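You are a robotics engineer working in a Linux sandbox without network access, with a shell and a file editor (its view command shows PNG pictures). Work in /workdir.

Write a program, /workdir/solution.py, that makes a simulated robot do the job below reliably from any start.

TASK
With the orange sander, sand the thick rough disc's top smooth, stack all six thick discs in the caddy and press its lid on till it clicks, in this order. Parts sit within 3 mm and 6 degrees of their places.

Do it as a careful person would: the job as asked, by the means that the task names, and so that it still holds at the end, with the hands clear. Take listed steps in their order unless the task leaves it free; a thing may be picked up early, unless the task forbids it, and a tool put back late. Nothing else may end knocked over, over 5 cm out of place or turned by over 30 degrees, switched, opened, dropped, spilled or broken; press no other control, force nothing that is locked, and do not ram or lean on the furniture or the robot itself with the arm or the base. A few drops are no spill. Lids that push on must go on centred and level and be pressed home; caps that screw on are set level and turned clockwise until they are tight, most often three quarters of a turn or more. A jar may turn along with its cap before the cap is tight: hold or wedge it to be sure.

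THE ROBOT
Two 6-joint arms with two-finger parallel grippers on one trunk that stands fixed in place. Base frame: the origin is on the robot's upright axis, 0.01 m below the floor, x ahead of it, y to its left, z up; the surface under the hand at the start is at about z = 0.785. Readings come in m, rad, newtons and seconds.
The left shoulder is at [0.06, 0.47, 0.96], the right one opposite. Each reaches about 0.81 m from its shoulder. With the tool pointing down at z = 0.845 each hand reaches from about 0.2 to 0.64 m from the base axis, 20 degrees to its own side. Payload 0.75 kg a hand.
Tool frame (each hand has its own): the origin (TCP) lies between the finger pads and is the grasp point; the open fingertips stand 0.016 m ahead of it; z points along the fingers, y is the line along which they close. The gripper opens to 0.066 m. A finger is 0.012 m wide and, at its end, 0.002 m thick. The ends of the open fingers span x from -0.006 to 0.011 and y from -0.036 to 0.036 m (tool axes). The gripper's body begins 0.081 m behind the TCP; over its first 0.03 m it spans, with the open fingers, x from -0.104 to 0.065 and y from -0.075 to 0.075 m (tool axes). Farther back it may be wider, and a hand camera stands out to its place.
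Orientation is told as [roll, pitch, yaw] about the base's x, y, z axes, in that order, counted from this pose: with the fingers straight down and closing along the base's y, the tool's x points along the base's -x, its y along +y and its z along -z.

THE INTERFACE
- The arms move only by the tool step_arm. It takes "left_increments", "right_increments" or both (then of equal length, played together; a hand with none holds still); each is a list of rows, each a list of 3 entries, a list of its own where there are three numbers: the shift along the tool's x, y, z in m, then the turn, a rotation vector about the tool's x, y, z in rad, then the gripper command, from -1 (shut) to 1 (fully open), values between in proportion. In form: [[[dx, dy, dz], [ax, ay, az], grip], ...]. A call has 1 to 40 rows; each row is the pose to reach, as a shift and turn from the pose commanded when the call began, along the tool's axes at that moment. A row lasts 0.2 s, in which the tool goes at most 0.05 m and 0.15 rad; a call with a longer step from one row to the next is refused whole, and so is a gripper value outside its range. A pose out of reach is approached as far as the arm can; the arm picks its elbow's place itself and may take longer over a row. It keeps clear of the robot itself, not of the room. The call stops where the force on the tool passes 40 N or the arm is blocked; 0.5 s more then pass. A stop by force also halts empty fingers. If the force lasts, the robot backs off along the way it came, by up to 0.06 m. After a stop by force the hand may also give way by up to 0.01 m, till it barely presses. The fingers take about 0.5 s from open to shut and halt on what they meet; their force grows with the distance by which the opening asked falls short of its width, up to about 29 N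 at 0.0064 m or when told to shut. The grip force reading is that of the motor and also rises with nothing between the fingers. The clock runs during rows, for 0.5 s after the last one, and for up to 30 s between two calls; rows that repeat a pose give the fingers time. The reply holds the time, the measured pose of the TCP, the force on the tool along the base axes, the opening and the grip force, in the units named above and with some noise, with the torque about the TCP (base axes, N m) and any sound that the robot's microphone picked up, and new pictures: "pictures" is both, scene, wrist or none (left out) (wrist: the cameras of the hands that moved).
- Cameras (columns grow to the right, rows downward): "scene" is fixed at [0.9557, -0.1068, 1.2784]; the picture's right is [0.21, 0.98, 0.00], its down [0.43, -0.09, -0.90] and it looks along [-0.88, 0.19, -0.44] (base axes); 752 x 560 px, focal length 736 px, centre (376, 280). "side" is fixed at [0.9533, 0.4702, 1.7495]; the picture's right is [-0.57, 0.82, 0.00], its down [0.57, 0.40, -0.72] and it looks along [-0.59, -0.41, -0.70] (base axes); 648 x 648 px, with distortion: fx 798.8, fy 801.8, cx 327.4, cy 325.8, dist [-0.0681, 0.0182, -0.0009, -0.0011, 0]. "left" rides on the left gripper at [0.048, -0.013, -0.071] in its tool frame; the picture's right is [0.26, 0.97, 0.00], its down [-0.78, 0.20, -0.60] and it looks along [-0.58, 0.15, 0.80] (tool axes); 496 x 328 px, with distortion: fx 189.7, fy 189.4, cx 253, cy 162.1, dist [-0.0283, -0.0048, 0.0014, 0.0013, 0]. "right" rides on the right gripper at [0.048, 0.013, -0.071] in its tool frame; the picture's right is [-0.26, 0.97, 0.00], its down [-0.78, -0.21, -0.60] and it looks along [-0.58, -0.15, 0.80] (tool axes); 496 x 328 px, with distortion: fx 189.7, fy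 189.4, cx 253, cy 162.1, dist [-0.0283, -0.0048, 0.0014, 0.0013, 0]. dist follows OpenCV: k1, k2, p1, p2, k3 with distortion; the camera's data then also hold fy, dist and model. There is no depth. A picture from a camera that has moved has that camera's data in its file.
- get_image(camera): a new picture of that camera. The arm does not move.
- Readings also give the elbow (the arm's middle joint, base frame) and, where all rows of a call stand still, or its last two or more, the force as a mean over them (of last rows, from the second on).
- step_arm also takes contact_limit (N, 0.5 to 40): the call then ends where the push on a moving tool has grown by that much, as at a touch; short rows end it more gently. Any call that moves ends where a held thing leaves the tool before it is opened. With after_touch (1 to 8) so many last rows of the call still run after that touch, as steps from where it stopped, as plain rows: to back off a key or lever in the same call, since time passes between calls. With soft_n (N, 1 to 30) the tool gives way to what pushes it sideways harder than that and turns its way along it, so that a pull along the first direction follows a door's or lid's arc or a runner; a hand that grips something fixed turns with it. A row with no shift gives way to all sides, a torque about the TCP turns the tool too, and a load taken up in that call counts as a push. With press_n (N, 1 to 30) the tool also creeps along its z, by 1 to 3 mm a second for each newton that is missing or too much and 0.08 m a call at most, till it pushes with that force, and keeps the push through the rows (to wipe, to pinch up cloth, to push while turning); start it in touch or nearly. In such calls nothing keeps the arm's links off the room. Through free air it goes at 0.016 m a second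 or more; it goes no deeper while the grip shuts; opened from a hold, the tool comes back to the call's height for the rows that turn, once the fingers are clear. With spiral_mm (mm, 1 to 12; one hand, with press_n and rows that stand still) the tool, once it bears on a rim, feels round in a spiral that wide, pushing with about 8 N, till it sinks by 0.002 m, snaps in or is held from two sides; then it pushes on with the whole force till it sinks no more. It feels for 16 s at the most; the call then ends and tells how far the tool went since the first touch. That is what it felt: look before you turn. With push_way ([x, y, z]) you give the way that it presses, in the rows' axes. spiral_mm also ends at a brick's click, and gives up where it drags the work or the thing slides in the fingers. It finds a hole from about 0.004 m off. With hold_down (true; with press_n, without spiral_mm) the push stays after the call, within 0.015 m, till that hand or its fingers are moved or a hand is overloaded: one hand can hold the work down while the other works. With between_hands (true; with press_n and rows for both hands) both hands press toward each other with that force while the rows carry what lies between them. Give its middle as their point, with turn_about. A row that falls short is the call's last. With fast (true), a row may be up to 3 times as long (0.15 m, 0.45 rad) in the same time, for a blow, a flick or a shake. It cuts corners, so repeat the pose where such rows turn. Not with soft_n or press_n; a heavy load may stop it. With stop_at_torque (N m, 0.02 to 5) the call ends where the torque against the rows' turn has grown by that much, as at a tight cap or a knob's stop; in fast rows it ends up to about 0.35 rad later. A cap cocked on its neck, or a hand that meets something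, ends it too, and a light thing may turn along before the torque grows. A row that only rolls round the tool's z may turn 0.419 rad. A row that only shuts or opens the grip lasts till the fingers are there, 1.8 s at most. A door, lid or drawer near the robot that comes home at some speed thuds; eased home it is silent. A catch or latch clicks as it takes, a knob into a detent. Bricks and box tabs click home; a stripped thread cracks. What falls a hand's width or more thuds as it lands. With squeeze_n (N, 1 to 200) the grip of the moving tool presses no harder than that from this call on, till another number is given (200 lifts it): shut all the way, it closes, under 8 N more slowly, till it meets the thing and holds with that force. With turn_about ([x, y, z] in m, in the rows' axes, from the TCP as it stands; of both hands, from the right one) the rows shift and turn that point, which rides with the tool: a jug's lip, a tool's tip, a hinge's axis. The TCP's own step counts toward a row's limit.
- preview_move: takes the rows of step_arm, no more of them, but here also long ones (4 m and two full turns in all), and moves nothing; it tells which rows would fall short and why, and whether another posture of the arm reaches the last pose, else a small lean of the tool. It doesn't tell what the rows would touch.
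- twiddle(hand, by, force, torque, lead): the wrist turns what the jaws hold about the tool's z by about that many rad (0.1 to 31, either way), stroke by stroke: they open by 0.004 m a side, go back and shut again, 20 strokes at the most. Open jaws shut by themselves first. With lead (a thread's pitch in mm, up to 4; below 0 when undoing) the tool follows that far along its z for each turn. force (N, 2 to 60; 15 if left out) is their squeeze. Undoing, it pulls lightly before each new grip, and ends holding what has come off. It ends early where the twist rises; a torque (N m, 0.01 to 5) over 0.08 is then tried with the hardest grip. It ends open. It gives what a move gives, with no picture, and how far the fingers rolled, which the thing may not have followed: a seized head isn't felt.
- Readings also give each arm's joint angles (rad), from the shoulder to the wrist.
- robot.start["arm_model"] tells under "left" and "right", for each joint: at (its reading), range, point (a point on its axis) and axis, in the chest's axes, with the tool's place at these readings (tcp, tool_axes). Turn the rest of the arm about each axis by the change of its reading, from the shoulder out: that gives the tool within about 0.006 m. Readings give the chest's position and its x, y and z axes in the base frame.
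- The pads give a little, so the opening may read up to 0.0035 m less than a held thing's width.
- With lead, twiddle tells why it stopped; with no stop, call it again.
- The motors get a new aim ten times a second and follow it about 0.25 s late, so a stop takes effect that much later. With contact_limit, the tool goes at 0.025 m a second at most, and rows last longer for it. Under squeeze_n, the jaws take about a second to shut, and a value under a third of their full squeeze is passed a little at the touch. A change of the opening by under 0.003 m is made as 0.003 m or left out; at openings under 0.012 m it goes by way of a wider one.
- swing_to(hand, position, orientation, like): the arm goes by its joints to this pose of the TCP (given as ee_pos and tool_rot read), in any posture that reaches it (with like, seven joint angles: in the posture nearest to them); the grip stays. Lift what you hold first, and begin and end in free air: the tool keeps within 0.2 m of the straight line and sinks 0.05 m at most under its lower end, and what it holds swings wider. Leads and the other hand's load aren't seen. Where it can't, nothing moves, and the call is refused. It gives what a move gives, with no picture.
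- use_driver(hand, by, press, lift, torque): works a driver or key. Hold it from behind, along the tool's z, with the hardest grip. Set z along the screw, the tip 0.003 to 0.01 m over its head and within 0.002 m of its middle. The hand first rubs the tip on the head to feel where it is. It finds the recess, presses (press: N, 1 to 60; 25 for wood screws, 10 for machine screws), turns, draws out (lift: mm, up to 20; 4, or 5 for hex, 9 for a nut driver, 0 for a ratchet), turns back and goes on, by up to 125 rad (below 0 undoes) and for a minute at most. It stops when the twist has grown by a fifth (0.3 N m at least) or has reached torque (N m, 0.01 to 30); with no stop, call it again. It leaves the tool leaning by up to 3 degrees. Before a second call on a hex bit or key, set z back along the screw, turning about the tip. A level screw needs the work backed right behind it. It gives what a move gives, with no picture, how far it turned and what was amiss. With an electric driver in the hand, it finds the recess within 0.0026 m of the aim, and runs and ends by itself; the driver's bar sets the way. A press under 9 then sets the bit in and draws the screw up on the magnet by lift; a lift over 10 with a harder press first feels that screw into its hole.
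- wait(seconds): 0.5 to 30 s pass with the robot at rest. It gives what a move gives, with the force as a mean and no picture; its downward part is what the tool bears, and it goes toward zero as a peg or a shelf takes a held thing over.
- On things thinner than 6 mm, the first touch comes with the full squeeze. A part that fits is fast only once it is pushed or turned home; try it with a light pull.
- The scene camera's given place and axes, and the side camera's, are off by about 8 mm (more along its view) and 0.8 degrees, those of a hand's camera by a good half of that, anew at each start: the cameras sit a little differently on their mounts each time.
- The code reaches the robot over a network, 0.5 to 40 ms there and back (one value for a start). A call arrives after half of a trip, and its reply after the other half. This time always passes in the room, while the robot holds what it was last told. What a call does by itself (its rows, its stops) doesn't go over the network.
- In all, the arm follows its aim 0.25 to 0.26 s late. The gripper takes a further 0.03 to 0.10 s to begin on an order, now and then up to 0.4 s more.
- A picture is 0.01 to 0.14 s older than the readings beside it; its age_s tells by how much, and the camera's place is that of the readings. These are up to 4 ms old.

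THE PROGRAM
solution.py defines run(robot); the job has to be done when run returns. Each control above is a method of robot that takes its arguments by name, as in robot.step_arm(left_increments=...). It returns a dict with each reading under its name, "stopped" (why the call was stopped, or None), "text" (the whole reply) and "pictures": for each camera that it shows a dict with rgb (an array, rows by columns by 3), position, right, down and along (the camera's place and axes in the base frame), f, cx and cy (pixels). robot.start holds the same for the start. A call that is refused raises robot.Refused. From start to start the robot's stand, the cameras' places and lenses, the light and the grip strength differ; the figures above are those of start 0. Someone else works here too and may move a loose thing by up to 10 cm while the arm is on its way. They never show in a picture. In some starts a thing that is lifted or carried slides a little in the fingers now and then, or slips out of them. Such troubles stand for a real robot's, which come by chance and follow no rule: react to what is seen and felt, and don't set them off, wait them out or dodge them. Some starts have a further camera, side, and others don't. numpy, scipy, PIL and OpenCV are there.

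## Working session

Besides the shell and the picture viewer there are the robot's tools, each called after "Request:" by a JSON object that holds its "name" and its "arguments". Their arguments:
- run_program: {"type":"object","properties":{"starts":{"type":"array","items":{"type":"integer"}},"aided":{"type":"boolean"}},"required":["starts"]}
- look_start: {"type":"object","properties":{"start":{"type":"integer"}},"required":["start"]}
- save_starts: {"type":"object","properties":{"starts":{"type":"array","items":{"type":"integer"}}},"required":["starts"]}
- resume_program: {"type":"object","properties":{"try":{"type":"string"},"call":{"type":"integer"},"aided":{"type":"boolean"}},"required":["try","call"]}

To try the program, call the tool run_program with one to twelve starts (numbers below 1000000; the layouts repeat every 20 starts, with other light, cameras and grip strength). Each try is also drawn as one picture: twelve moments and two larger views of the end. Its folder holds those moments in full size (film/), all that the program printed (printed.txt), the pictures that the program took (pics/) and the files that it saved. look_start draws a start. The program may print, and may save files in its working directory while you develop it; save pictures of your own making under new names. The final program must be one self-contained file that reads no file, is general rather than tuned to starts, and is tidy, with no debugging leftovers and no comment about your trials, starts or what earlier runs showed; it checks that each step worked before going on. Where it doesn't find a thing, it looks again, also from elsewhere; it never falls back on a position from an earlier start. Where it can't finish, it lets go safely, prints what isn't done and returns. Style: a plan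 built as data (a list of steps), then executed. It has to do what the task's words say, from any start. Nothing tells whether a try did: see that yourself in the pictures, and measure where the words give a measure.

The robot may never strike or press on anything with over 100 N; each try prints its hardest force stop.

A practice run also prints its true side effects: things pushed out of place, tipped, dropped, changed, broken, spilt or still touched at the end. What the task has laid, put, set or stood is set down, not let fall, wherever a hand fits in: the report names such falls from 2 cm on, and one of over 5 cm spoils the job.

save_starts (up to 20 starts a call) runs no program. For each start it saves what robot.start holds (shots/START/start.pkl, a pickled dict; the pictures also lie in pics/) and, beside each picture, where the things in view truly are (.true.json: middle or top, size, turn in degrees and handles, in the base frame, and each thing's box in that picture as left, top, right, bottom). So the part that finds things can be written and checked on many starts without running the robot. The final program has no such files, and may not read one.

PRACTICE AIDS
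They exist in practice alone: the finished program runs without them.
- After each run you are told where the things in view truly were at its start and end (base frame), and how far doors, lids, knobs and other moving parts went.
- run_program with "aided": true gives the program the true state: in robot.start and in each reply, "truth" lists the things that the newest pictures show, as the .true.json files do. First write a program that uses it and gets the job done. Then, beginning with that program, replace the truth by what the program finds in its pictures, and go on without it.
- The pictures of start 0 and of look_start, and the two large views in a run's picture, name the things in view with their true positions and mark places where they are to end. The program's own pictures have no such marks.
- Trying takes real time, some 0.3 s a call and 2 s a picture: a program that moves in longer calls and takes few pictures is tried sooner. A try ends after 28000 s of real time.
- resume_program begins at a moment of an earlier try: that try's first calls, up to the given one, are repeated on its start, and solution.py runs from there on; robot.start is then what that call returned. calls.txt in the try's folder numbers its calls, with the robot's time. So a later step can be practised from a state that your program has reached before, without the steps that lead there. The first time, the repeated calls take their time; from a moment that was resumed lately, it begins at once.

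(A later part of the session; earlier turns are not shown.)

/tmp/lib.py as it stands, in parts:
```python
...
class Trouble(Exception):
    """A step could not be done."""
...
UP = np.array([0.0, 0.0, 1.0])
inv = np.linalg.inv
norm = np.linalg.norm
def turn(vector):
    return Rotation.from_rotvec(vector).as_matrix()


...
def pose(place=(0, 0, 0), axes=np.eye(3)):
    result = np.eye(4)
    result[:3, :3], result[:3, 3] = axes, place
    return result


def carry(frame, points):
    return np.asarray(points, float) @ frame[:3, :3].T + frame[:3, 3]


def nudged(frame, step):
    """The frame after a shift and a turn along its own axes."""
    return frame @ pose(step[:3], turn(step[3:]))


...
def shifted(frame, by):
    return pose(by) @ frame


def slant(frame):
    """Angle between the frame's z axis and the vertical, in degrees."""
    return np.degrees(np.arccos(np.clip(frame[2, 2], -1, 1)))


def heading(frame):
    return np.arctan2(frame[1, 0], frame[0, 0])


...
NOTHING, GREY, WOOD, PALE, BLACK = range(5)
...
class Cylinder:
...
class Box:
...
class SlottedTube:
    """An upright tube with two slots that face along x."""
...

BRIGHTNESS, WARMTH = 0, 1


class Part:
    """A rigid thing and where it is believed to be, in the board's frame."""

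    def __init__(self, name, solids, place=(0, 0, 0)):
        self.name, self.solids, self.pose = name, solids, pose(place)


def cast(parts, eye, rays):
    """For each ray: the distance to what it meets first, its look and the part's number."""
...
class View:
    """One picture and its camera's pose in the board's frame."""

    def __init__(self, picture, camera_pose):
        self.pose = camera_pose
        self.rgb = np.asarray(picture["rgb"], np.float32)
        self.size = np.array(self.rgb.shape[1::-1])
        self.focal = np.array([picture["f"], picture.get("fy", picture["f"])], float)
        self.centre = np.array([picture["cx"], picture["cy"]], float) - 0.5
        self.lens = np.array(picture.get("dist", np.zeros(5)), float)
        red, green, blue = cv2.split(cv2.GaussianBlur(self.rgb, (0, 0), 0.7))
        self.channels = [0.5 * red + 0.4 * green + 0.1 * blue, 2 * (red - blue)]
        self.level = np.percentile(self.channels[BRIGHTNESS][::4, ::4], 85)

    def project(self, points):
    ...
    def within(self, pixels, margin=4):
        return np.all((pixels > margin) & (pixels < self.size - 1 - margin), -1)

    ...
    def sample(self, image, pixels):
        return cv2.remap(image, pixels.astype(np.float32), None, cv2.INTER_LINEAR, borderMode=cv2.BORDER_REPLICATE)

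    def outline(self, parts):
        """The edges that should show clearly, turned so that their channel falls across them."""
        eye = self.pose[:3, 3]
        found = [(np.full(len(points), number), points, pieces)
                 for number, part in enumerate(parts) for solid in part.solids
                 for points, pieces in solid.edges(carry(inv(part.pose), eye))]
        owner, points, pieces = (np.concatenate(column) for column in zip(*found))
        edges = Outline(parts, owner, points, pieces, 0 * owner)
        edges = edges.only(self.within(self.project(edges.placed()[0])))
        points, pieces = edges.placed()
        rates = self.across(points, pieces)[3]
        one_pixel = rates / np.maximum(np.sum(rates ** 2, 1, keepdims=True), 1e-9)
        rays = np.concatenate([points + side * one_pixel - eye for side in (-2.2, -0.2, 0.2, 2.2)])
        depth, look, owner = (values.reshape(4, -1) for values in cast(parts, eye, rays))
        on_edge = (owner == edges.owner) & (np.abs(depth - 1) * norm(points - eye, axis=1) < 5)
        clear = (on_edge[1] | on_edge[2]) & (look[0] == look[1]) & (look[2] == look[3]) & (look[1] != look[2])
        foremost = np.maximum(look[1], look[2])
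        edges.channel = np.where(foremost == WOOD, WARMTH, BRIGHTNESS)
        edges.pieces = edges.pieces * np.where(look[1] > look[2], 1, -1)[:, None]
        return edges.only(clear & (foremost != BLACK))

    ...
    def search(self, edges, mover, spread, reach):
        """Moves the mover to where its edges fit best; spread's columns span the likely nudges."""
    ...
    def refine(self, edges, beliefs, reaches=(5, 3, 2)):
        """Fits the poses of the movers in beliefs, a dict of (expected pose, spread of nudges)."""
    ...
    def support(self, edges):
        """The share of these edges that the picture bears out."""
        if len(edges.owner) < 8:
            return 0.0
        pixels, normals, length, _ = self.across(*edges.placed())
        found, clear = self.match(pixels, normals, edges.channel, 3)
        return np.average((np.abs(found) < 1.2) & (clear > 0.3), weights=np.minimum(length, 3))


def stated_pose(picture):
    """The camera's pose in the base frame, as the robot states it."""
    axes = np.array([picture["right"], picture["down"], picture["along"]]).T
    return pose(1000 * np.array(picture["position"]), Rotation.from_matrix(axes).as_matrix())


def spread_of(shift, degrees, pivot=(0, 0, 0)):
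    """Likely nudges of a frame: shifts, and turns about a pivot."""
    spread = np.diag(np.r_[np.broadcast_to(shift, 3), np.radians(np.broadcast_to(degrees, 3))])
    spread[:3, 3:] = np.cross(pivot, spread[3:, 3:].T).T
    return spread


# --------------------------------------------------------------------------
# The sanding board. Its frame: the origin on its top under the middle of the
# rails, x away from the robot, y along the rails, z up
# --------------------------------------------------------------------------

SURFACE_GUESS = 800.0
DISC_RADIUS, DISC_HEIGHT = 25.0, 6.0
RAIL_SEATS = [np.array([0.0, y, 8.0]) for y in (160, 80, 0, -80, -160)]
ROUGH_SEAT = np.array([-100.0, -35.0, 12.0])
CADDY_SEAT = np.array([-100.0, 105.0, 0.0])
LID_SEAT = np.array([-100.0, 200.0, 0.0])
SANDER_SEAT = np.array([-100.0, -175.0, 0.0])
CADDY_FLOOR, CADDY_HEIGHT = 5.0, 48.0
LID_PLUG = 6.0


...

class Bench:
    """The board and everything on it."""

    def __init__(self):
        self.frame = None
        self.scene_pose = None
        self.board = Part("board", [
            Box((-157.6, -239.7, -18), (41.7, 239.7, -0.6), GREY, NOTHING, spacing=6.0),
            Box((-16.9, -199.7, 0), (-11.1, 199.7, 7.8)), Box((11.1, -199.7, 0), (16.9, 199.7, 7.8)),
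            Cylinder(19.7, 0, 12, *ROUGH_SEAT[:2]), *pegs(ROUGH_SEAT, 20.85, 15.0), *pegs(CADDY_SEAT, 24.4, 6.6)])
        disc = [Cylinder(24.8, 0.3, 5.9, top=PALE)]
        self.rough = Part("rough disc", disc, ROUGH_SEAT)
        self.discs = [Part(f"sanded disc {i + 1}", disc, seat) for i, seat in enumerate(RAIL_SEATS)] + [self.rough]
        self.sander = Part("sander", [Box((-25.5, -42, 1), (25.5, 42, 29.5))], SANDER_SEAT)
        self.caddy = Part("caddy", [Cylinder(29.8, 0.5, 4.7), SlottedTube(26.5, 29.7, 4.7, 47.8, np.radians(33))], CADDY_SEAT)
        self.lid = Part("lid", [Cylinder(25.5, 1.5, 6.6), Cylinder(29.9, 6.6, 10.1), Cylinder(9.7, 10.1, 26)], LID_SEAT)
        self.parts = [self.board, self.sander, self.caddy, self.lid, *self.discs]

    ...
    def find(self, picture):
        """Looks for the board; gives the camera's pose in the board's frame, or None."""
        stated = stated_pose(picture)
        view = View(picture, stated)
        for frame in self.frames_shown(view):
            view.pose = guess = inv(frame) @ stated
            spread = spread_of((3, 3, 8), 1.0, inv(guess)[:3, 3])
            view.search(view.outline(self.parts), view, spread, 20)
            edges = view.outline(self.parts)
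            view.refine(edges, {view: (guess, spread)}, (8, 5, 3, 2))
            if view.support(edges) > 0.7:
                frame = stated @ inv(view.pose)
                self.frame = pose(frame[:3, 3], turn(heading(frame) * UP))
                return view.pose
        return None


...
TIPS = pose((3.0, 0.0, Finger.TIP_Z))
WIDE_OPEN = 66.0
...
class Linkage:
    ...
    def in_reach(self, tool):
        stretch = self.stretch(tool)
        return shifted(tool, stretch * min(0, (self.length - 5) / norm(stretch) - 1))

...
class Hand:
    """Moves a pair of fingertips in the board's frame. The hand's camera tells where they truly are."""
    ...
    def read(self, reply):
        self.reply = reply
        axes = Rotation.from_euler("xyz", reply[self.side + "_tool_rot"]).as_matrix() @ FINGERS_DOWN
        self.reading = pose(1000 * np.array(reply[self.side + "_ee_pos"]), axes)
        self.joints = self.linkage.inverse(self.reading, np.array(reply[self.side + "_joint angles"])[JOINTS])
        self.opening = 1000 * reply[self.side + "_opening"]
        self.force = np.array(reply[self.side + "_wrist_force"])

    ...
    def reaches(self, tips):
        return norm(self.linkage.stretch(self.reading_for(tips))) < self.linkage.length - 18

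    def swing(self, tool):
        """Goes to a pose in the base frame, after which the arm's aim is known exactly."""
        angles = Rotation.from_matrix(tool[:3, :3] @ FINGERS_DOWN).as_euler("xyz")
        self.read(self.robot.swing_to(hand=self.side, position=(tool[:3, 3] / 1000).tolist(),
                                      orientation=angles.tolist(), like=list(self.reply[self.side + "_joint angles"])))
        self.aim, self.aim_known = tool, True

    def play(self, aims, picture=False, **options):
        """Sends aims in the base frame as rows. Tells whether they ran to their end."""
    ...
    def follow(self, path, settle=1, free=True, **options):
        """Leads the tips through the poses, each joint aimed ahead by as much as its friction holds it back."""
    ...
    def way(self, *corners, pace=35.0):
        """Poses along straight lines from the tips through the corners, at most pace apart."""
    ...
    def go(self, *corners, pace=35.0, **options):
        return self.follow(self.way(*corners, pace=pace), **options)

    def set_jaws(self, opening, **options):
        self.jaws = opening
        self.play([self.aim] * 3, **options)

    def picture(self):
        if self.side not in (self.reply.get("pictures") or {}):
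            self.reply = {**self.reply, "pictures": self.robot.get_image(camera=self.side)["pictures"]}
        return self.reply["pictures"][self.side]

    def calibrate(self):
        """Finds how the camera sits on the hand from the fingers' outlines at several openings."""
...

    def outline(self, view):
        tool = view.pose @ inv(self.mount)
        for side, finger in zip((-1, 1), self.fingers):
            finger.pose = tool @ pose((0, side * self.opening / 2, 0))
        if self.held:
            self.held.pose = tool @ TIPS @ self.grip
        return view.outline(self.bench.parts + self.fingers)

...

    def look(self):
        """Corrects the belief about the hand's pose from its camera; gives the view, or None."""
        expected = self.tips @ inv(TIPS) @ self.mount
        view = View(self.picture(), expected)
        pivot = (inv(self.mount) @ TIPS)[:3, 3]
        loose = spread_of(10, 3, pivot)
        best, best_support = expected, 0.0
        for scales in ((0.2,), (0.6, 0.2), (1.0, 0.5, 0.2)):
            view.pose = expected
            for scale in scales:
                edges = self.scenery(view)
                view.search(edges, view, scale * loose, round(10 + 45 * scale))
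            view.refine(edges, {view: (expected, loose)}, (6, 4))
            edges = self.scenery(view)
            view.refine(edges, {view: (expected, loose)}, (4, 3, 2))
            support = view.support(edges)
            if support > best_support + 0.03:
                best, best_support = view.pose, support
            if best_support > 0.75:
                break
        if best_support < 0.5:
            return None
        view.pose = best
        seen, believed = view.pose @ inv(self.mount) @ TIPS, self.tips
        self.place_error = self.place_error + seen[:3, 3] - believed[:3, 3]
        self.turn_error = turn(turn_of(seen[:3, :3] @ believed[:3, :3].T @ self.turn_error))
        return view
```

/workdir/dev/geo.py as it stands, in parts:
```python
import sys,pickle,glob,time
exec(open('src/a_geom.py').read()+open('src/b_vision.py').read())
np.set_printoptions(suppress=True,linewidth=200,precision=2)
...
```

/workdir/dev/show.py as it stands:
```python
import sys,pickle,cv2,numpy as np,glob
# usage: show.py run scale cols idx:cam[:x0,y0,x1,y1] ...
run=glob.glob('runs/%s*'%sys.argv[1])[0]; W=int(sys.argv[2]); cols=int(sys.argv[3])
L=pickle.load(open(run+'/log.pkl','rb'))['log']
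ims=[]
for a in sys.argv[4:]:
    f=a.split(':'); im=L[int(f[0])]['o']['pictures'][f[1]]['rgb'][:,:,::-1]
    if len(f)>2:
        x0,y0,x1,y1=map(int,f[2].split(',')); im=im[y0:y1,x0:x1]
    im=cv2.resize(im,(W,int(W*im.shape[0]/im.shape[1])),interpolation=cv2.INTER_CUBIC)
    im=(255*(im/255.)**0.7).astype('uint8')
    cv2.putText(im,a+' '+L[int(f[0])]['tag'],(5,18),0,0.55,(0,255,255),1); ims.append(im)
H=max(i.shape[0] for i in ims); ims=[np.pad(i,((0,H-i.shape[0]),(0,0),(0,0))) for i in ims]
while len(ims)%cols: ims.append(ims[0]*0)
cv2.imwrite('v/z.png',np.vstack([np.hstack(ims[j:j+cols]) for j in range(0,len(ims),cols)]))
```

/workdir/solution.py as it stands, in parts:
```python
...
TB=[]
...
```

View /workdir/start0/pics/000_scene.png

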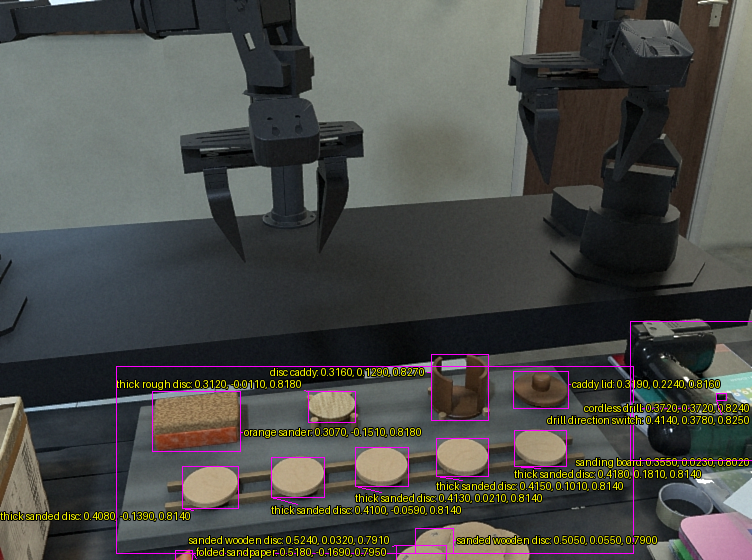

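View /workdir/start0/pics/000_side.png

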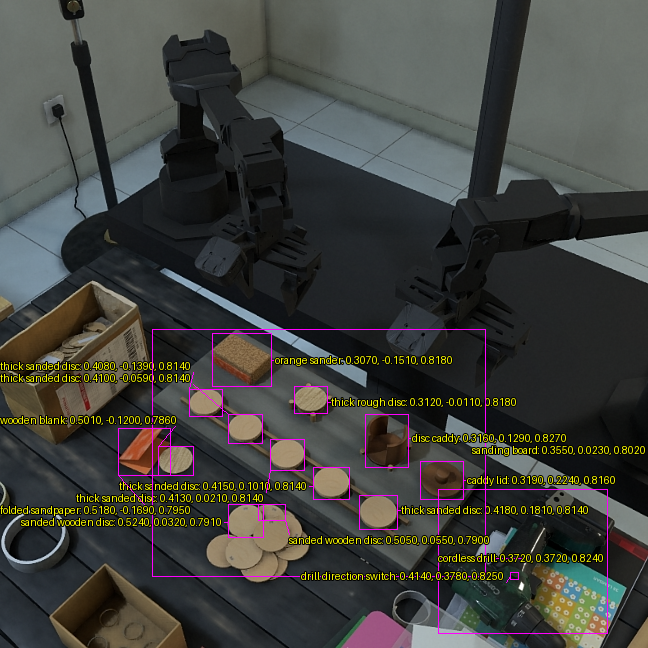

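```bash
cd /workdir && python3 - <<'E'
import re
def sub(f,a,b):
    s=open(f).read(); assert s.count(a)==1,(f,a,s.count(a)); open(f,'w').write(s.replace(a,b))
f='src/b_vision.py'
sub(f,'''    def __init__(self, name, solids, place=(0, 0, 0)):
        self.name, self.solids, self.pose = name, solids, pose(place)
''','''    def __init__(self, name, solids, place=(0, 0, 0)):
        self.name, self.solids, self.pose = name, solids, pose(place)
''')
sub(f,'''    """One picture and its camera's pose in the board's frame."""

    def __init__(self, picture, camera_pose):
        self.pose = camera_pose
''','''    """One picture, its camera's pose in the board's frame, and the parts that it may show."""

    def __init__(self, picture, camera_pose, parts=()):
        self.pose, self.parts = camera_pose, parts
''')
sub(f,'''    def outline(self, parts):
        """The edges that should show clearly, turned so that their channel falls across them."""
        eye = self.pose[:3, 3]
        found = [(np.full(len(points), number), points, pieces)
                 for number, part in enumerate(parts) for solid in part.solids
''','''    def outline(self, chosen):
        """These parts' edges that should show clearly, turned so that their channel falls across them."""
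        eye, parts = self.pose[:3, 3], self.parts
        found = [(np.full(len(points), parts.index(part)), points, pieces)
                 for part in chosen for solid in part.solids
''')
sub(f,'''        return np.average((np.abs(found) < 1.2) & (clear > 0.3), weights=np.minimum(length, 3))
''','''        return np.average((np.abs(found) < 1.2) & (clear > 0.3), weights=np.minimum(length, 3))

    def fit(self, part, spread, reach=14):
        """Moves the part to where the picture shows it, if that is near. Gives the share of edges borne out."""
        expected = part.pose
        self.search(self.outline([part]), part, spread, reach)
        edges = self.outline([part])
        self.refine(edges, {part: (expected, spread)})
        support = self.support(edges)
        if support < BORNE_OUT:
            part.pose = expected
        return support

    def warm(self, points):
        """How much warmer in colour than the board the picture is at these points."""
        def tint(places):
            colour = self.sample(blurred, self.project(places)[None])[0]
            return (colour[:, 0] - colour[:, 2]) / (colour[:, 0] + colour[:, 2] + 0.2 * self.level)

        blurred, eye = cv2.GaussianBlur(self.rgb, (0, 0), 1.5), self.pose[:3, 3]
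        board = grid(np.arange(-150, 40, 10), np.arange(-230, 240, 10))
        board = board[self.within(self.project(board)) & (cast(self.parts, eye, board - eye)[1] == GREY)]
        return tint(points) - (np.median(tint(board)) if len(board) else 0)


def grid(xs, ys, z=0.0):
    return np.array([(x, y, z) for x in xs for y in ys], float)
''')
sub(f,'BRIGHTNESS, WARMTH = 0, 1\n','BRIGHTNESS, WARMTH = 0, 1\nBORNE_OUT = 0.6\n')
f='src/c_bench.py'
sub(f,'view = View(picture, stated)','view = View(picture, stated, self.parts)')
sub(f,'''                return view.pose
        return None
''','''                self.first_view = view
                return True
        return False

    def heights(self, points, without):
        """The height of the topmost surface at each of the points' places."""
        eye = 1e6 * UP
        depth = cast([part for part in self.parts if part is not without], eye, points * [1, 1, 0] - eye)[0]
        return np.maximum(eye[2] * (1 - depth), TABLE)

    def free_spots(self, thing):
        """Places on the board with room for the thing and the fingers."""
        spots = np.vstack([grid((-125, -100, -65), (35, -105, -175, 200)), thing.seat * [1, 1, 0]])
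        patch = grid(np.linspace(-37, 37, 20), np.linspace(-1, 1, 20) * (thing.half_length + 6))
        return [spot for spot in spots if self.heights(spot + patch, thing).max() < 1]

    def strays(self, view, thing):
        """Places where the picture shows wood that no other part accounts for."""
        xs, ys = np.arange(-230, 170, 3.0), np.arange(-320, 320, 3.0)
        points, eye = grid(xs, ys, 10.0), view.pose[:3, 3]
        look = cast([part for part in view.parts if part is not thing], eye, points - eye)[1]
        stray = view.within(view.project(points)) & (look <= GREY) & (view.warm(points) > WARM)
        share = cv2.blur(stray.reshape(len(xs), -1).astype(np.float32), (15, 15)).ravel()
        share *= np.where(on_board(points), 1.0, 0.5)
        found = []
        while share.max() > 0.12 and len(found) < 5:
            found.append(points[share.argmax()])
            share[norm(points - found[-1], axis=1) < 35] = 0
        return found

    def was_bare(self, place):
        """Whether the first picture showed this place beside the board with no wood on it."""
        patch = place + grid((-10, 0, 10), (-10, 0, 10))
        view = self.first_view
        return view.within(view.project(patch)).all() and np.median(view.warm(patch)) < WARM

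    def seek(self, view, thing):
        """Looks for the thing all over the picture. Tells whether it was found."""
        best, best_support = thing.pose, FOUND
        headings = heading(best) + np.radians([0, 30, -30, 60, -60, 90] if thing is self.sander else [0])
        for place, angle in itertools.product(self.strays(view, thing), headings):
            under = self.heights(place + grid((-14, 0, 14), (-14, 0, 14)), thing)
            thing.pose = pose((*place[:2], np.percentile(under, 70)), turn(angle * UP))
            view.search(view.outline([thing]), thing, spread_of((8, 8, 2), (3, 3, 10)), 40)
            support = view.fit(thing, TUMBLED)
            if support > best_support and (on_board(thing.pose[:3, 3]) or self.was_bare(thing.pose[:3, 3])):
                best, best_support = thing.pose, support
            if best_support > 0.9:
                break
        thing.pose, thing.play = best, TUMBLED
        return best_support > FOUND
''')
sub(f,'''"""Looks for the board; gives the camera's pose in the board's frame, or None."""''','''"""Looks for the board. Tells whether it was found."""''')
sub(f,'self.scene_pose = None','self.first_view = None')
sub(f,'''LID_PLUG = 6.0
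''','''LID_PLUG = 6.6
TABLE = -18.0
WARM, FOUND = 0.06, 0.72
LEVEL = spread_of((2.5, 2.5, 0.05), (0.05, 0.05, 3))
TUMBLED = spread_of((3, 3, 2), 5)


def on_board(points):
    return (np.abs(points[..., 0] + 58) < 108) & (np.abs(points[..., 1]) < 248)
''')
sub(f,'''class Bench:''','''class Thing(Part):
    """A loose part: its width between the fingers, half its length, and the height at which the tips take it."""

    def __init__(self, name, solids, seat, width, half_length, hold):
        super().__init__(name, solids, seat)
        self.seat, self.width, self.half_length, self.hold = seat, width, half_length, hold
        self.play = LEVEL


class Bench:''')
s=open(f).read()
a=s.index('        self.rough = Part('); b=s.index('        self.parts = [')
s=s[:a]+'''        self.rough = Thing("the rough disc", disc, ROUGH_SEAT, 50, 25, -3)
        self.sanded = [Thing(f"sanded disc {i + 1}", disc, seat, 50, 25, -3) for i, seat in enumerate(RAIL_SEATS)]
        self.discs = self.sanded + [self.rough]
        self.sander = Thing("the sander", [Box((-25.5, -42, 1), (25.5, 42, 29.5))], SANDER_SEAT, 52, 43, 16)
        wall = SlottedTube(26.5, 29.7, 4.7, 47.8, np.radians(33))
        self.caddy = Thing("the caddy", [Cylinder(29.8, 0.5, 4.7), wall], CADDY_SEAT, 60, 30, 1)
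        lid = [Cylinder(25.5, 1.5, 6.6), Cylinder(29.9, 6.6, 10.1), Cylinder(9.7, 10.1, 26)]
        self.lid = Thing("the lid", lid, LID_SEAT, 20, 30, 12.5)
'''+s[b:]
open(f,'w').write(s)
f='src/d_hand.py'
s=open(f).read()
a=s.index('    def outline(self, view):'); b=s.index('    def look(self):')
s=s[:a]+'''    def put_in_view(self, view):
        """Moves the fingers and what they hold along with the camera."""
        tool = view.pose @ inv(self.mount)
        for side, finger in zip((-1, 1), self.fingers):
            finger.pose = tool @ pose((0, side * self.opening / 2, 0))
        if self.held:
            self.held.pose = tool @ TIPS @ self.grip

    def scenery(self, view):
        self.put_in_view(view)
        return view.outline([part for part in self.bench.parts if part is not self.held])

'''+s[b:]
s=s.replace('view = View(self.picture(), expected)','view = View(self.picture(), expected, self.bench.parts + self.fingers)')
s=s.replace('''        view.pose = best
''','''        view.pose = best
        self.put_in_view(view)
''')
open(f,'w').write(s)
E
cat > src/e_job.py <<'E'
# --------------------------------------------------------------------------
# The job
# --------------------------------------------------------------------------

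TRAVEL = 80.0
CARRY = 60.0
LEANS = (0, 5, 10, 15, 20, 25, 30, 35, 40)
EASY_LEAN = 20
IN_HAND = spread_of((0.6, 2.0, 1.5), (4.0, 0.7, 1.5))


class Job:
    def __init__(self, robot):
        self.robot, self.bench = robot, Bench()
        self.hands = [Hand(robot, side, self.bench) for side in ("right", "left")]
        self.hand = None
        self.calibrated = []
        self.stacked = []
        self.strokes = 0

    # ---- getting about

    def park(self):
        """Takes the working hand up and off to its side."""
        hand, self.hand = self.hand, None
        if hand:
            rest = pose((300, 400 * hand.outward, 1050), hand.axes())
            hand.play([hand.linkage.in_reach(shifted(hand.aim, max(0, 130 - hand.tips[2, 3]) * UP)), rest])

    def use(self, hand):
        """Brings this hand over the board, with the other one out of the way."""
        if hand is self.hand:
            return
        self.park()
        self.hand = hand
        for x, y in ((-60, 100), (-100, 40), (-90, 160)):
            hand.go(pose((x, y * hand.outward, 115), hand.axes()), settle=2, picture=True)
            if hand not in self.calibrated and hand.calibrate():
                self.calibrated.append(hand)
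            if hand in self.calibrated and hand.look():
                return
        self.park()
        raise Trouble(f"the {hand.side} hand's camera does not find the board")

    def choose(self, *places):
        """The hand and the lean with which it reaches all these places, best first."""
        options = [(lean + (0 if hand is self.hand else 12), hand, lean) for hand in self.hands for lean in LEANS
                   if all(hand.reaches(pose((*place[:2], z), hand.axes(lean))) for place in places for z in (0, CARRY))]
        return min(options, key=lambda option: option[0])[1:] if options else (None, np.inf)

    def travel(self, goal, height=TRAVEL):
        hand = self.hand
        corners = [shifted(end, max(0, height - end[2, 3]) * UP) for end in (hand.tips, goal)]
        self.move(*corners, goal, settle=2)

    def move(self, *corners, **options):
        finished = self.hand.go(*corners, picture=True, **options)
        self.check_hold()
        if not finished:
            raise Trouble(f"the {self.hand.side} hand was stopped: {self.hand.reply['stopped']}")

    def check_hold(self):
        hand = self.hand
        if hand.held and abs(hand.opening - hand.held.width + 1) > 4:
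            thing, hand.held = hand.held, None
            thing.play = TUMBLED
            raise Trouble(f"{thing.name} left the fingers")

    def watch(self, *things):
        """Updates the hand, what it holds and these things from the hand's camera."""
        hand = self.hand
        view = hand.look()
        if not view:
            raise Trouble(f"the {hand.side} hand's camera lost sight of the board")
        if hand.held:
            view.fit(hand.held, IN_HAND)
            hand.grip = inv(hand.tips) @ hand.held.pose
        for thing in things:
            view.fit(thing, thing.play)
        return view

    def home_in(self, goal, tolerance, *things, pace=10):
        """Goes to goal() until the camera shows the tips there."""
        for _ in range(8):
            self.move(goal(), pace=pace)
            self.watch(*things)
            miss = goal()[:3, 3] - self.hand.tips[:3, 3]
            if norm(miss * [1, 1, 0.5]) < tolerance:
                return
        if norm(miss * [1, 1, 0.5]) > 2 * tolerance:
            raise Trouble(f"the {self.hand.side} hand does not come to rest at its place")

    # ---- taking and setting down

    def sees(self, thing):
        view = self.hand.look()
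        return bool(view) and (view.fit(thing, thing.play) > BORNE_OUT or self.bench.seek(view, thing))

    def look_around(self, thing):
        hand, (x, y) = self.hand, thing.pose[:2, 3]
        for lookout in ((x, y), (-70, y - 80), (-70, y + 80)):
            place = np.clip(lookout[0], -120, -40), hand.outward * np.clip(lookout[1] * hand.outward - 40, -90, 170), 150
            self.travel(pose(place, hand.axes(15)))
            if self.sees(thing):
                return
        raise Trouble(f"{thing.name} is not to be seen")

    def grasp(self, thing, lean):
        """Where the tips take the thing."""
        hand, bench = self.hand, self.bench
        twist = (heading(thing.pose) + np.pi / 2) % np.pi - np.pi / 2 if thing is bench.sander else 0.0
        tips = pose(carry(thing.pose, thing.hold * UP), hand.axes(lean, twist))
        ends = carry(tips, grid((-5, 0, 5), np.outer((-1, 1), np.linspace(thing.width, hand.jaws + 4, 4) / 2).ravel()))
        return shifted(tips, max(0, np.max(bench.heights(ends, thing) + 1.8 - ends[:, 2])) * UP)

    def approach(self, thing, *bound_for):
        """Brings a hand over the thing, wherever that now is. Gives the hand's lean."""
        for _ in range(5):
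            believed = thing.pose[:3, 3]
            hand, lean = self.choose(believed, *bound_for)
            if lean > EASY_LEAN:
                hand, lean = self.choose(believed)
            if not hand:
                raise Trouble(f"{thing.name} is out of reach")
            self.use(hand)
            hand.jaws = WIDE_OPEN
            self.travel(pose((*believed[:2], CARRY), self.grasp(thing, lean)[:3, :3]))
            if not self.sees(thing):
                self.look_around(thing)
            elif norm(thing.pose[:2, 3] - believed[:2]) < 10:
                return lean
        raise Trouble(f"{thing.name} does not stay put")

    def pick(self, thing, *bound_for):
        lean = self.approach(thing, *bound_for)
        hand = self.hand
        hand.jaws = min(WIDE_OPEN, thing.width + 22)
        self.home_in(lambda: shifted(self.grasp(thing, lean), 20 * UP), 2.5, thing)
        self.home_in(lambda: self.grasp(thing, lean), 1.0, thing, pace=7)
        hand.set_jaws(0, picture=True)
        self.watch(thing)
        if thing is not self.bench.sander:
            across = hand.tips[:3, 1] @ thing.pose[:3, :3]
            thing.pose = nudged(thing.pose, np.r_[0, 0, 0, 0, 0, np.arctan2(across[1], across[0])])
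        hand.held, hand.grip = thing, inv(hand.tips) @ thing.pose
        self.check_hold()
        return lean

    def holding_at(self, place, lean):
        """The pose of the tips that has the held thing level at this place."""
        axes, grip = self.hand.axes(lean), self.hand.grip
        axes = turn(np.cross(axes @ grip[:3, 2], UP)) @ axes
        return pose(place - axes @ grip[:3, 3], axes)

    def carry_over(self, place, lean, height=CARRY):
        goal = self.holding_at(np.array([*place[:2], height]), lean)
        self.travel(goal, goal[2, 3])

    def let_go(self, place):
        hand = self.hand
        thing, hand.held = hand.held, None
        hand.set_jaws(thing.width + 11)
        thing.pose, thing.play = pose(place), LEVEL

    def lowest(self, place, lean):
        """The tips' pose at which the held thing or they themselves all but touch the place."""
        tips = self.holding_at(place, lean)
        return shifted(tips, max(0, place[2] + 1.2 + 5 * abs(tips[2, 0]) - tips[2, 3]) * UP)

    def rise(self, height=CARRY):
        self.move(shifted(self.hand.tips, max(5, height - self.hand.tips[2, 3]) * UP), pace=12)

    def set_down(self, place, lean):
        thing = self.hand.held
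        self.carry_over(place, lean)
        self.watch()
        self.home_in(lambda: shifted(self.lowest(place, lean), 8 * UP), 1.2)
        self.move(self.lowest(place, lean), pace=4, free=False)
        self.let_go(place)
        self.rise()
        if not self.sees(thing) or norm(thing.pose[:3, 3] - place) > 3:
            raise Trouble(f"{thing.name} is not where it was set down")

    # ---- the steps

    def find_board(self):
        for hand in self.hands:
            hand.swing(pose((300, 400 * hand.outward, 1050), hand.axes()))
        if not self.bench.find(self.robot.get_image(camera="scene")["pictures"]["scene"]):
            raise Trouble("the sanding board is not to be seen")

    def sand(self):
        bench = self.bench
        lean = self.pick(bench.sander, ROUGH_SEAT)
        self.carry_over(ROUGH_SEAT, lean, 35)
        self.watch()
        self.set_down(SANDER_SEAT, lean)

    def stack(self, disc):
        bench, caddy = self.bench, self.bench.caddy
        lean = self.pick(disc, CADDY_SEAT)
        if self.choose(disc.pose[:3, 3], CADDY_SEAT)[1] > EASY_LEAN:
            self.set_down(np.array([-115.0, 35, 0]), lean)
            lean = self.pick(disc, CADDY_SEAT)
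        level = CADDY_FLOOR + DISC_HEIGHT * len(self.stacked)

        def at(height):
            return self.lowest(carry(caddy.pose, height * UP), lean)

        self.carry_over(caddy.pose[:3, 3], lean)
        self.watch(caddy)
        self.home_in(lambda: at(CADDY_HEIGHT), 0.7, caddy, pace=4)
        for height in np.linspace(CADDY_HEIGHT, level, int((CADDY_HEIGHT - level) / 15) + 2)[1:]:
            self.move(at(height), pace=4)
            self.watch(caddy)
        self.let_go(carry(caddy.pose, level * UP))
        self.rise()
        self.watch(caddy, disc)
        self.stacked.append(disc)

    def close_lid(self):
        lid, caddy = self.bench.lid, self.bench.caddy
        lean = self.pick(lid, CADDY_SEAT)

        def at(height):
            return self.holding_at(carry(caddy.pose, height * UP), lean)

        self.carry_over(caddy.pose[:3, 3], lean)
        self.watch(caddy)
        self.home_in(lambda: at(CADDY_HEIGHT + 3), 0.6, caddy, pace=4)
        top = at(CADDY_HEIGHT)
        for depth in range(2, 36, 3):
            self.hand.follow([shifted(top, (1.5 - depth) * UP), shifted(top, -depth * UP)], free=False, picture=True)
            self.watch(caddy)
            if "click" in self.hand.reply["text"] or self.hand.force[2] > 30:
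                break
        self.hand.go(self.hand.tips, free=False)
        self.let_go(carry(caddy.pose, (CADDY_HEIGHT - LID_PLUG) * UP))
        self.rise(100)
        self.watch(caddy, lid)


def plan(job):
    bench = job.bench
    return [
        ("find the sanding board", job.find_board),
        ("sand the rough disc", job.sand),
        *[(f"stack {disc.name} in the caddy", job.stack, disc) for disc in bench.discs[::-1]],
        ("press the lid on till it clicks", job.close_lid),
        ("take the hands clear", job.park),
    ]


def run(robot):
    job = Job(robot)
    for words, action, *arguments in plan(job):
        action(*arguments)
E
cat > dev/trace.py <<'E'


# ---- development tracing
import pickle as _pk, sys as _sys, traceback as _tb, time as _time
np.set_printoptions(suppress=True,linewidth=200,precision=1,floatmode='fixed')
LOG=[]; TXT=[]; TB=[]; JOB=[]
def say(*a): TXT.append('#%d '%(len(LOG)-1)+' '.join(map(str,a)))
class Rec:
    def __init__(s,robot): s._r=robot; s.start=robot.start; s.Refused=robot.Refused
    def __getattr__(s,n):
        def f(**k):
            o=getattr(s._r,n)(**k)
            fr=_sys._getframe(1); names=[]
            while fr:
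                if isinstance(fr.f_locals.get('self'),Job) and fr.f_code.co_name[0] not in '_<': names.append(fr.f_code.co_name)
                fr=fr.f_back
            LOG.append(dict(call=n,k=k,o=o,tag='/'.join(names[::-1])))
            extra={a:b for a,b in o.items() if a not in s.start and a not in('pictures','truth') and 'joints allow' not in a and 'mean' not in a and a!='taken'}
            if o.get('stopped') or extra: say('EVENT',LOG[-1]['tag'],o.get('stopped'),extra)
            return o
        return f
def true_frame(start):
    d=sorted([np.array(t['centre'])*1000 for t in start['truth'] if t['name']=='thick sanded disc'],key=lambda p:-p[1]); ey=d[0]-d[-1]
    return pose(np.mean(d,0)-[0,0,11],turn(UP*np.arctan2(-ey[0],ey[1])))
def truth_of(thing):
    if not TB: return ''
    n,mid={'the sander':('orange sander',15.5),'the lid':('caddy lid',13.5),'the caddy':('disc caddy',24),'the rough disc':('thick rough disc',3)}.get(thing.name,('thick sanded disc',3))
    c=[(carry(inv(TB[0]),1000*np.array(t['centre']))-mid*UP,t.get('tilt')) for t in LOG[-1]['o'].get('truth',[]) if t['name']==n]
    if not c: return 'T-'
    p,t=min(c,key=lambda c:norm(c[0]-thing.pose[:3,3])); return 'T%s t%s'%(p,t)
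_look=Hand.look
def _l(self,*a,**k):
    b=self.tips; v=_look(self,*a,**k)
    say(LOG[-1]['tag'],self.side[0],'tips',self.tips[:3,3],'corr',self.tips[:3,3]-b[:3,3],'F',self.force,'op %.1f'%self.opening,'' if v else 'LOOKFAIL')
    LOG[-1]['state']=dict(view=v.pose if v else b@inv(TIPS)@self.mount,poses=[p.pose for p in self.bench.parts+self.fingers],side=self.side,mount=self.mount,held=self.held and self.held.name)
    return v
Hand.look=_l
_fit=View.fit
def _f(self,part,*a,**k):
    s=_fit(self,part,*a,**k)
    say('     fit',part.name,'%.2f'%s,part.pose[:3,3],np.degrees(np.r_[part.pose[:2,2],heading(part.pose)]),truth_of(part))
    if 'state' in LOG[-1]: LOG[-1]['state']['after']=[p.pose for p in self.parts]
    return s
View.fit=_f
def _ti(self,*a): Exception.__init__(self,*a); say('TROUBLE',LOG[-1]['tag'] if LOG else '',*a)
Trouble.__init__=_ti
_seek=Bench.seek
def _s(self,view,thing,*a,**k):
    t=_time.process_time(); r=_seek(self,view,thing,*a,**k); say('SEEK',thing.name,r,thing.pose[:3,3],'slant %.0f'%slant(thing.pose),truth_of(thing),'%.1fs'%(_time.process_time()-t)); return r
Bench.seek=_s
_run=run
def run(robot):
    if 'truth' in robot.start: TB.append(true_frame(robot.start))
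    try: (exp if 'exp' in globals() else _run)(Rec(robot))
    except Exception: say('CRASH',_tb.format_exc()[-700:])
    finally:
        for e in LOG:
            for p in (e['o'].get('pictures') or {}).values():
                if 'rgb' in p: p['png']=cv2.imencode('.png',np.asarray(p.pop('rgb'),np.uint8))[1]
        _pk.dump(dict(start=robot.start,log=LOG),open('log.pkl','wb')); open('trace.txt','w').write('\n'.join(TXT)+'\n')
E
sed -i "s/im=L\[int(f\[0\])\]\['o'\]\['pictures'\]\[f\[1\]\]\['rgb'\]\[:,:,::-1\]/P=L[int(f[0])]['o']['pictures']; p=P[f[1]] if len(f)>1 and f[1] else list(P.values())[0]; im=(p['rgb'] if 'rgb' in p else cv2.imdecode(p['png'],1))[:,:,::-1]/" dev/show.py
cat > build.sh <<'E'
#!/bin/bash
cd /workdir; cat src/[a-z]_*.py > /tmp/lib.py; cat /tmp/lib.py "$@" > solution.py; python3 -m py_compile solution.py; python3 -m pyflakes /tmp/lib.py 2>/dev/null; true
E
chmod +x build.sh; ./build.sh dev/trace.py; df -h /workdir | tail -1; nproc
```

```text
/dev/vda        252G  1.8G   80G   3% /
2
```

Request:
{"name": "run_program", "arguments": {"starts": [0], "aided": true}}

```text
start 0: the program ran to its end; ended at 235 s after 145 calls; force stops 0; side effects: none; picture: runs/008_start0/film.png
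truly, at the start (base frame, m): orange sander middle [0.307, -0.151, 0.818], turned -92.0 degrees; thick rough disc middle [0.312, -0.011, 0.818], turned -92.0 degrees; thick sanded disc middle [0.418, 0.181, 0.814], turned -92.0 degrees; thick sanded disc middle [0.415, 0.101, 0.814], turned -55.0 degrees; thick sanded disc middle [0.413, 0.021, 0.814], turned -18.0 degrees; thick sanded disc middle [0.41, -0.059, 0.814], turned 19.0 degrees; thick sanded disc middle [0.408, -0.139, 0.814], turned 56.0 degrees; caddy lid middle [0.319, 0.224, 0.816], turned -92.0 degrees; sanding board middle [0.355, 0.023, 0.802], turned -92.0 degrees; disc caddy middle [0.316, 0.129, 0.827], turned -92.0 degrees; wooden blank middle [0.501, -0.12, 0.786], turned -72.0 degrees; cordless drill middle [0.372, 0.372, 0.824], turned -92.0 degrees; drill direction switch middle [0.414, 0.378, 0.825], slid to 0.003 (shut -0.003, open 0.003); sanded wooden disc middle [0.505, 0.055, 0.79], turned -92.0 degrees; sanded wooden disc middle [0.524, 0.032, 0.791], turned -92.0 degrees; folded sandpaper middle [0.518, -0.169, 0.795], its own corners [[0.482, -0.149, 0.785], [0.484, -0.157, 0.816], [0.547, -0.145, 0.816], [0.545, -0.137, 0.785]], 53% lying open
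truly, at the end (base frame, m): orange sander middle [0.307, -0.151, 0.818], turned -92.0 degrees; thick rough disc middle [0.316, 0.13, 0.811], turned -93.0 degrees; thick sanded disc middle [0.316, 0.13, 0.841], turned -93.0 degrees; thick sanded disc middle [0.315, 0.129, 0.835], turned -56.0 degrees; thick sanded disc middle [0.316, 0.13, 0.829], turned -18.0 degrees; thick sanded disc middle [0.316, 0.13, 0.823], turned 20.0 degrees; thick sanded disc middle [0.316, 0.13, 0.817], turned 55.0 degrees; caddy lid middle [0.316, 0.129, 0.859], turned -93.0 degrees; drill battery middle [0.279, 0.406, 0.821], turned -92.0 degrees; wooden key fob middle [0.414, -0.363, 0.85], turned -75.0 degrees; white tape strip middle [0.447, -0.341, 0.866], turned -24.0 degrees; cordless drill middle [0.372, 0.372, 0.824], turned -92.0 degrees; narrow-taped wooden blank middle [0.45, -0.348, 0.862], turned -89.0 degrees; drill trigger middle [0.402, 0.4, 0.822], slid to -0.0 (shut 0.0, open 0.008); wooden blank middle [0.456, -0.36, 0.856], turned -51.0 degrees; drill direction switch middle [0.414, 0.378, 0.825], slid to 0.003 (shut -0.003, open 0.003)
truly, parts that move: drill direction switch slides from -3 (shut) to 3 (open) mm: 3 at the start, 3 to 3 on the way, 3 at the end; drill trigger slides from 0 (shut) to 8 (open) mm: -0 at the start, -0 to -0 on the way, -0 at the end; drill speed slider slides from 0 (shut) to 10 (open) mm: 0 at the start, 0 to 0 on the way, 0 at the end
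```

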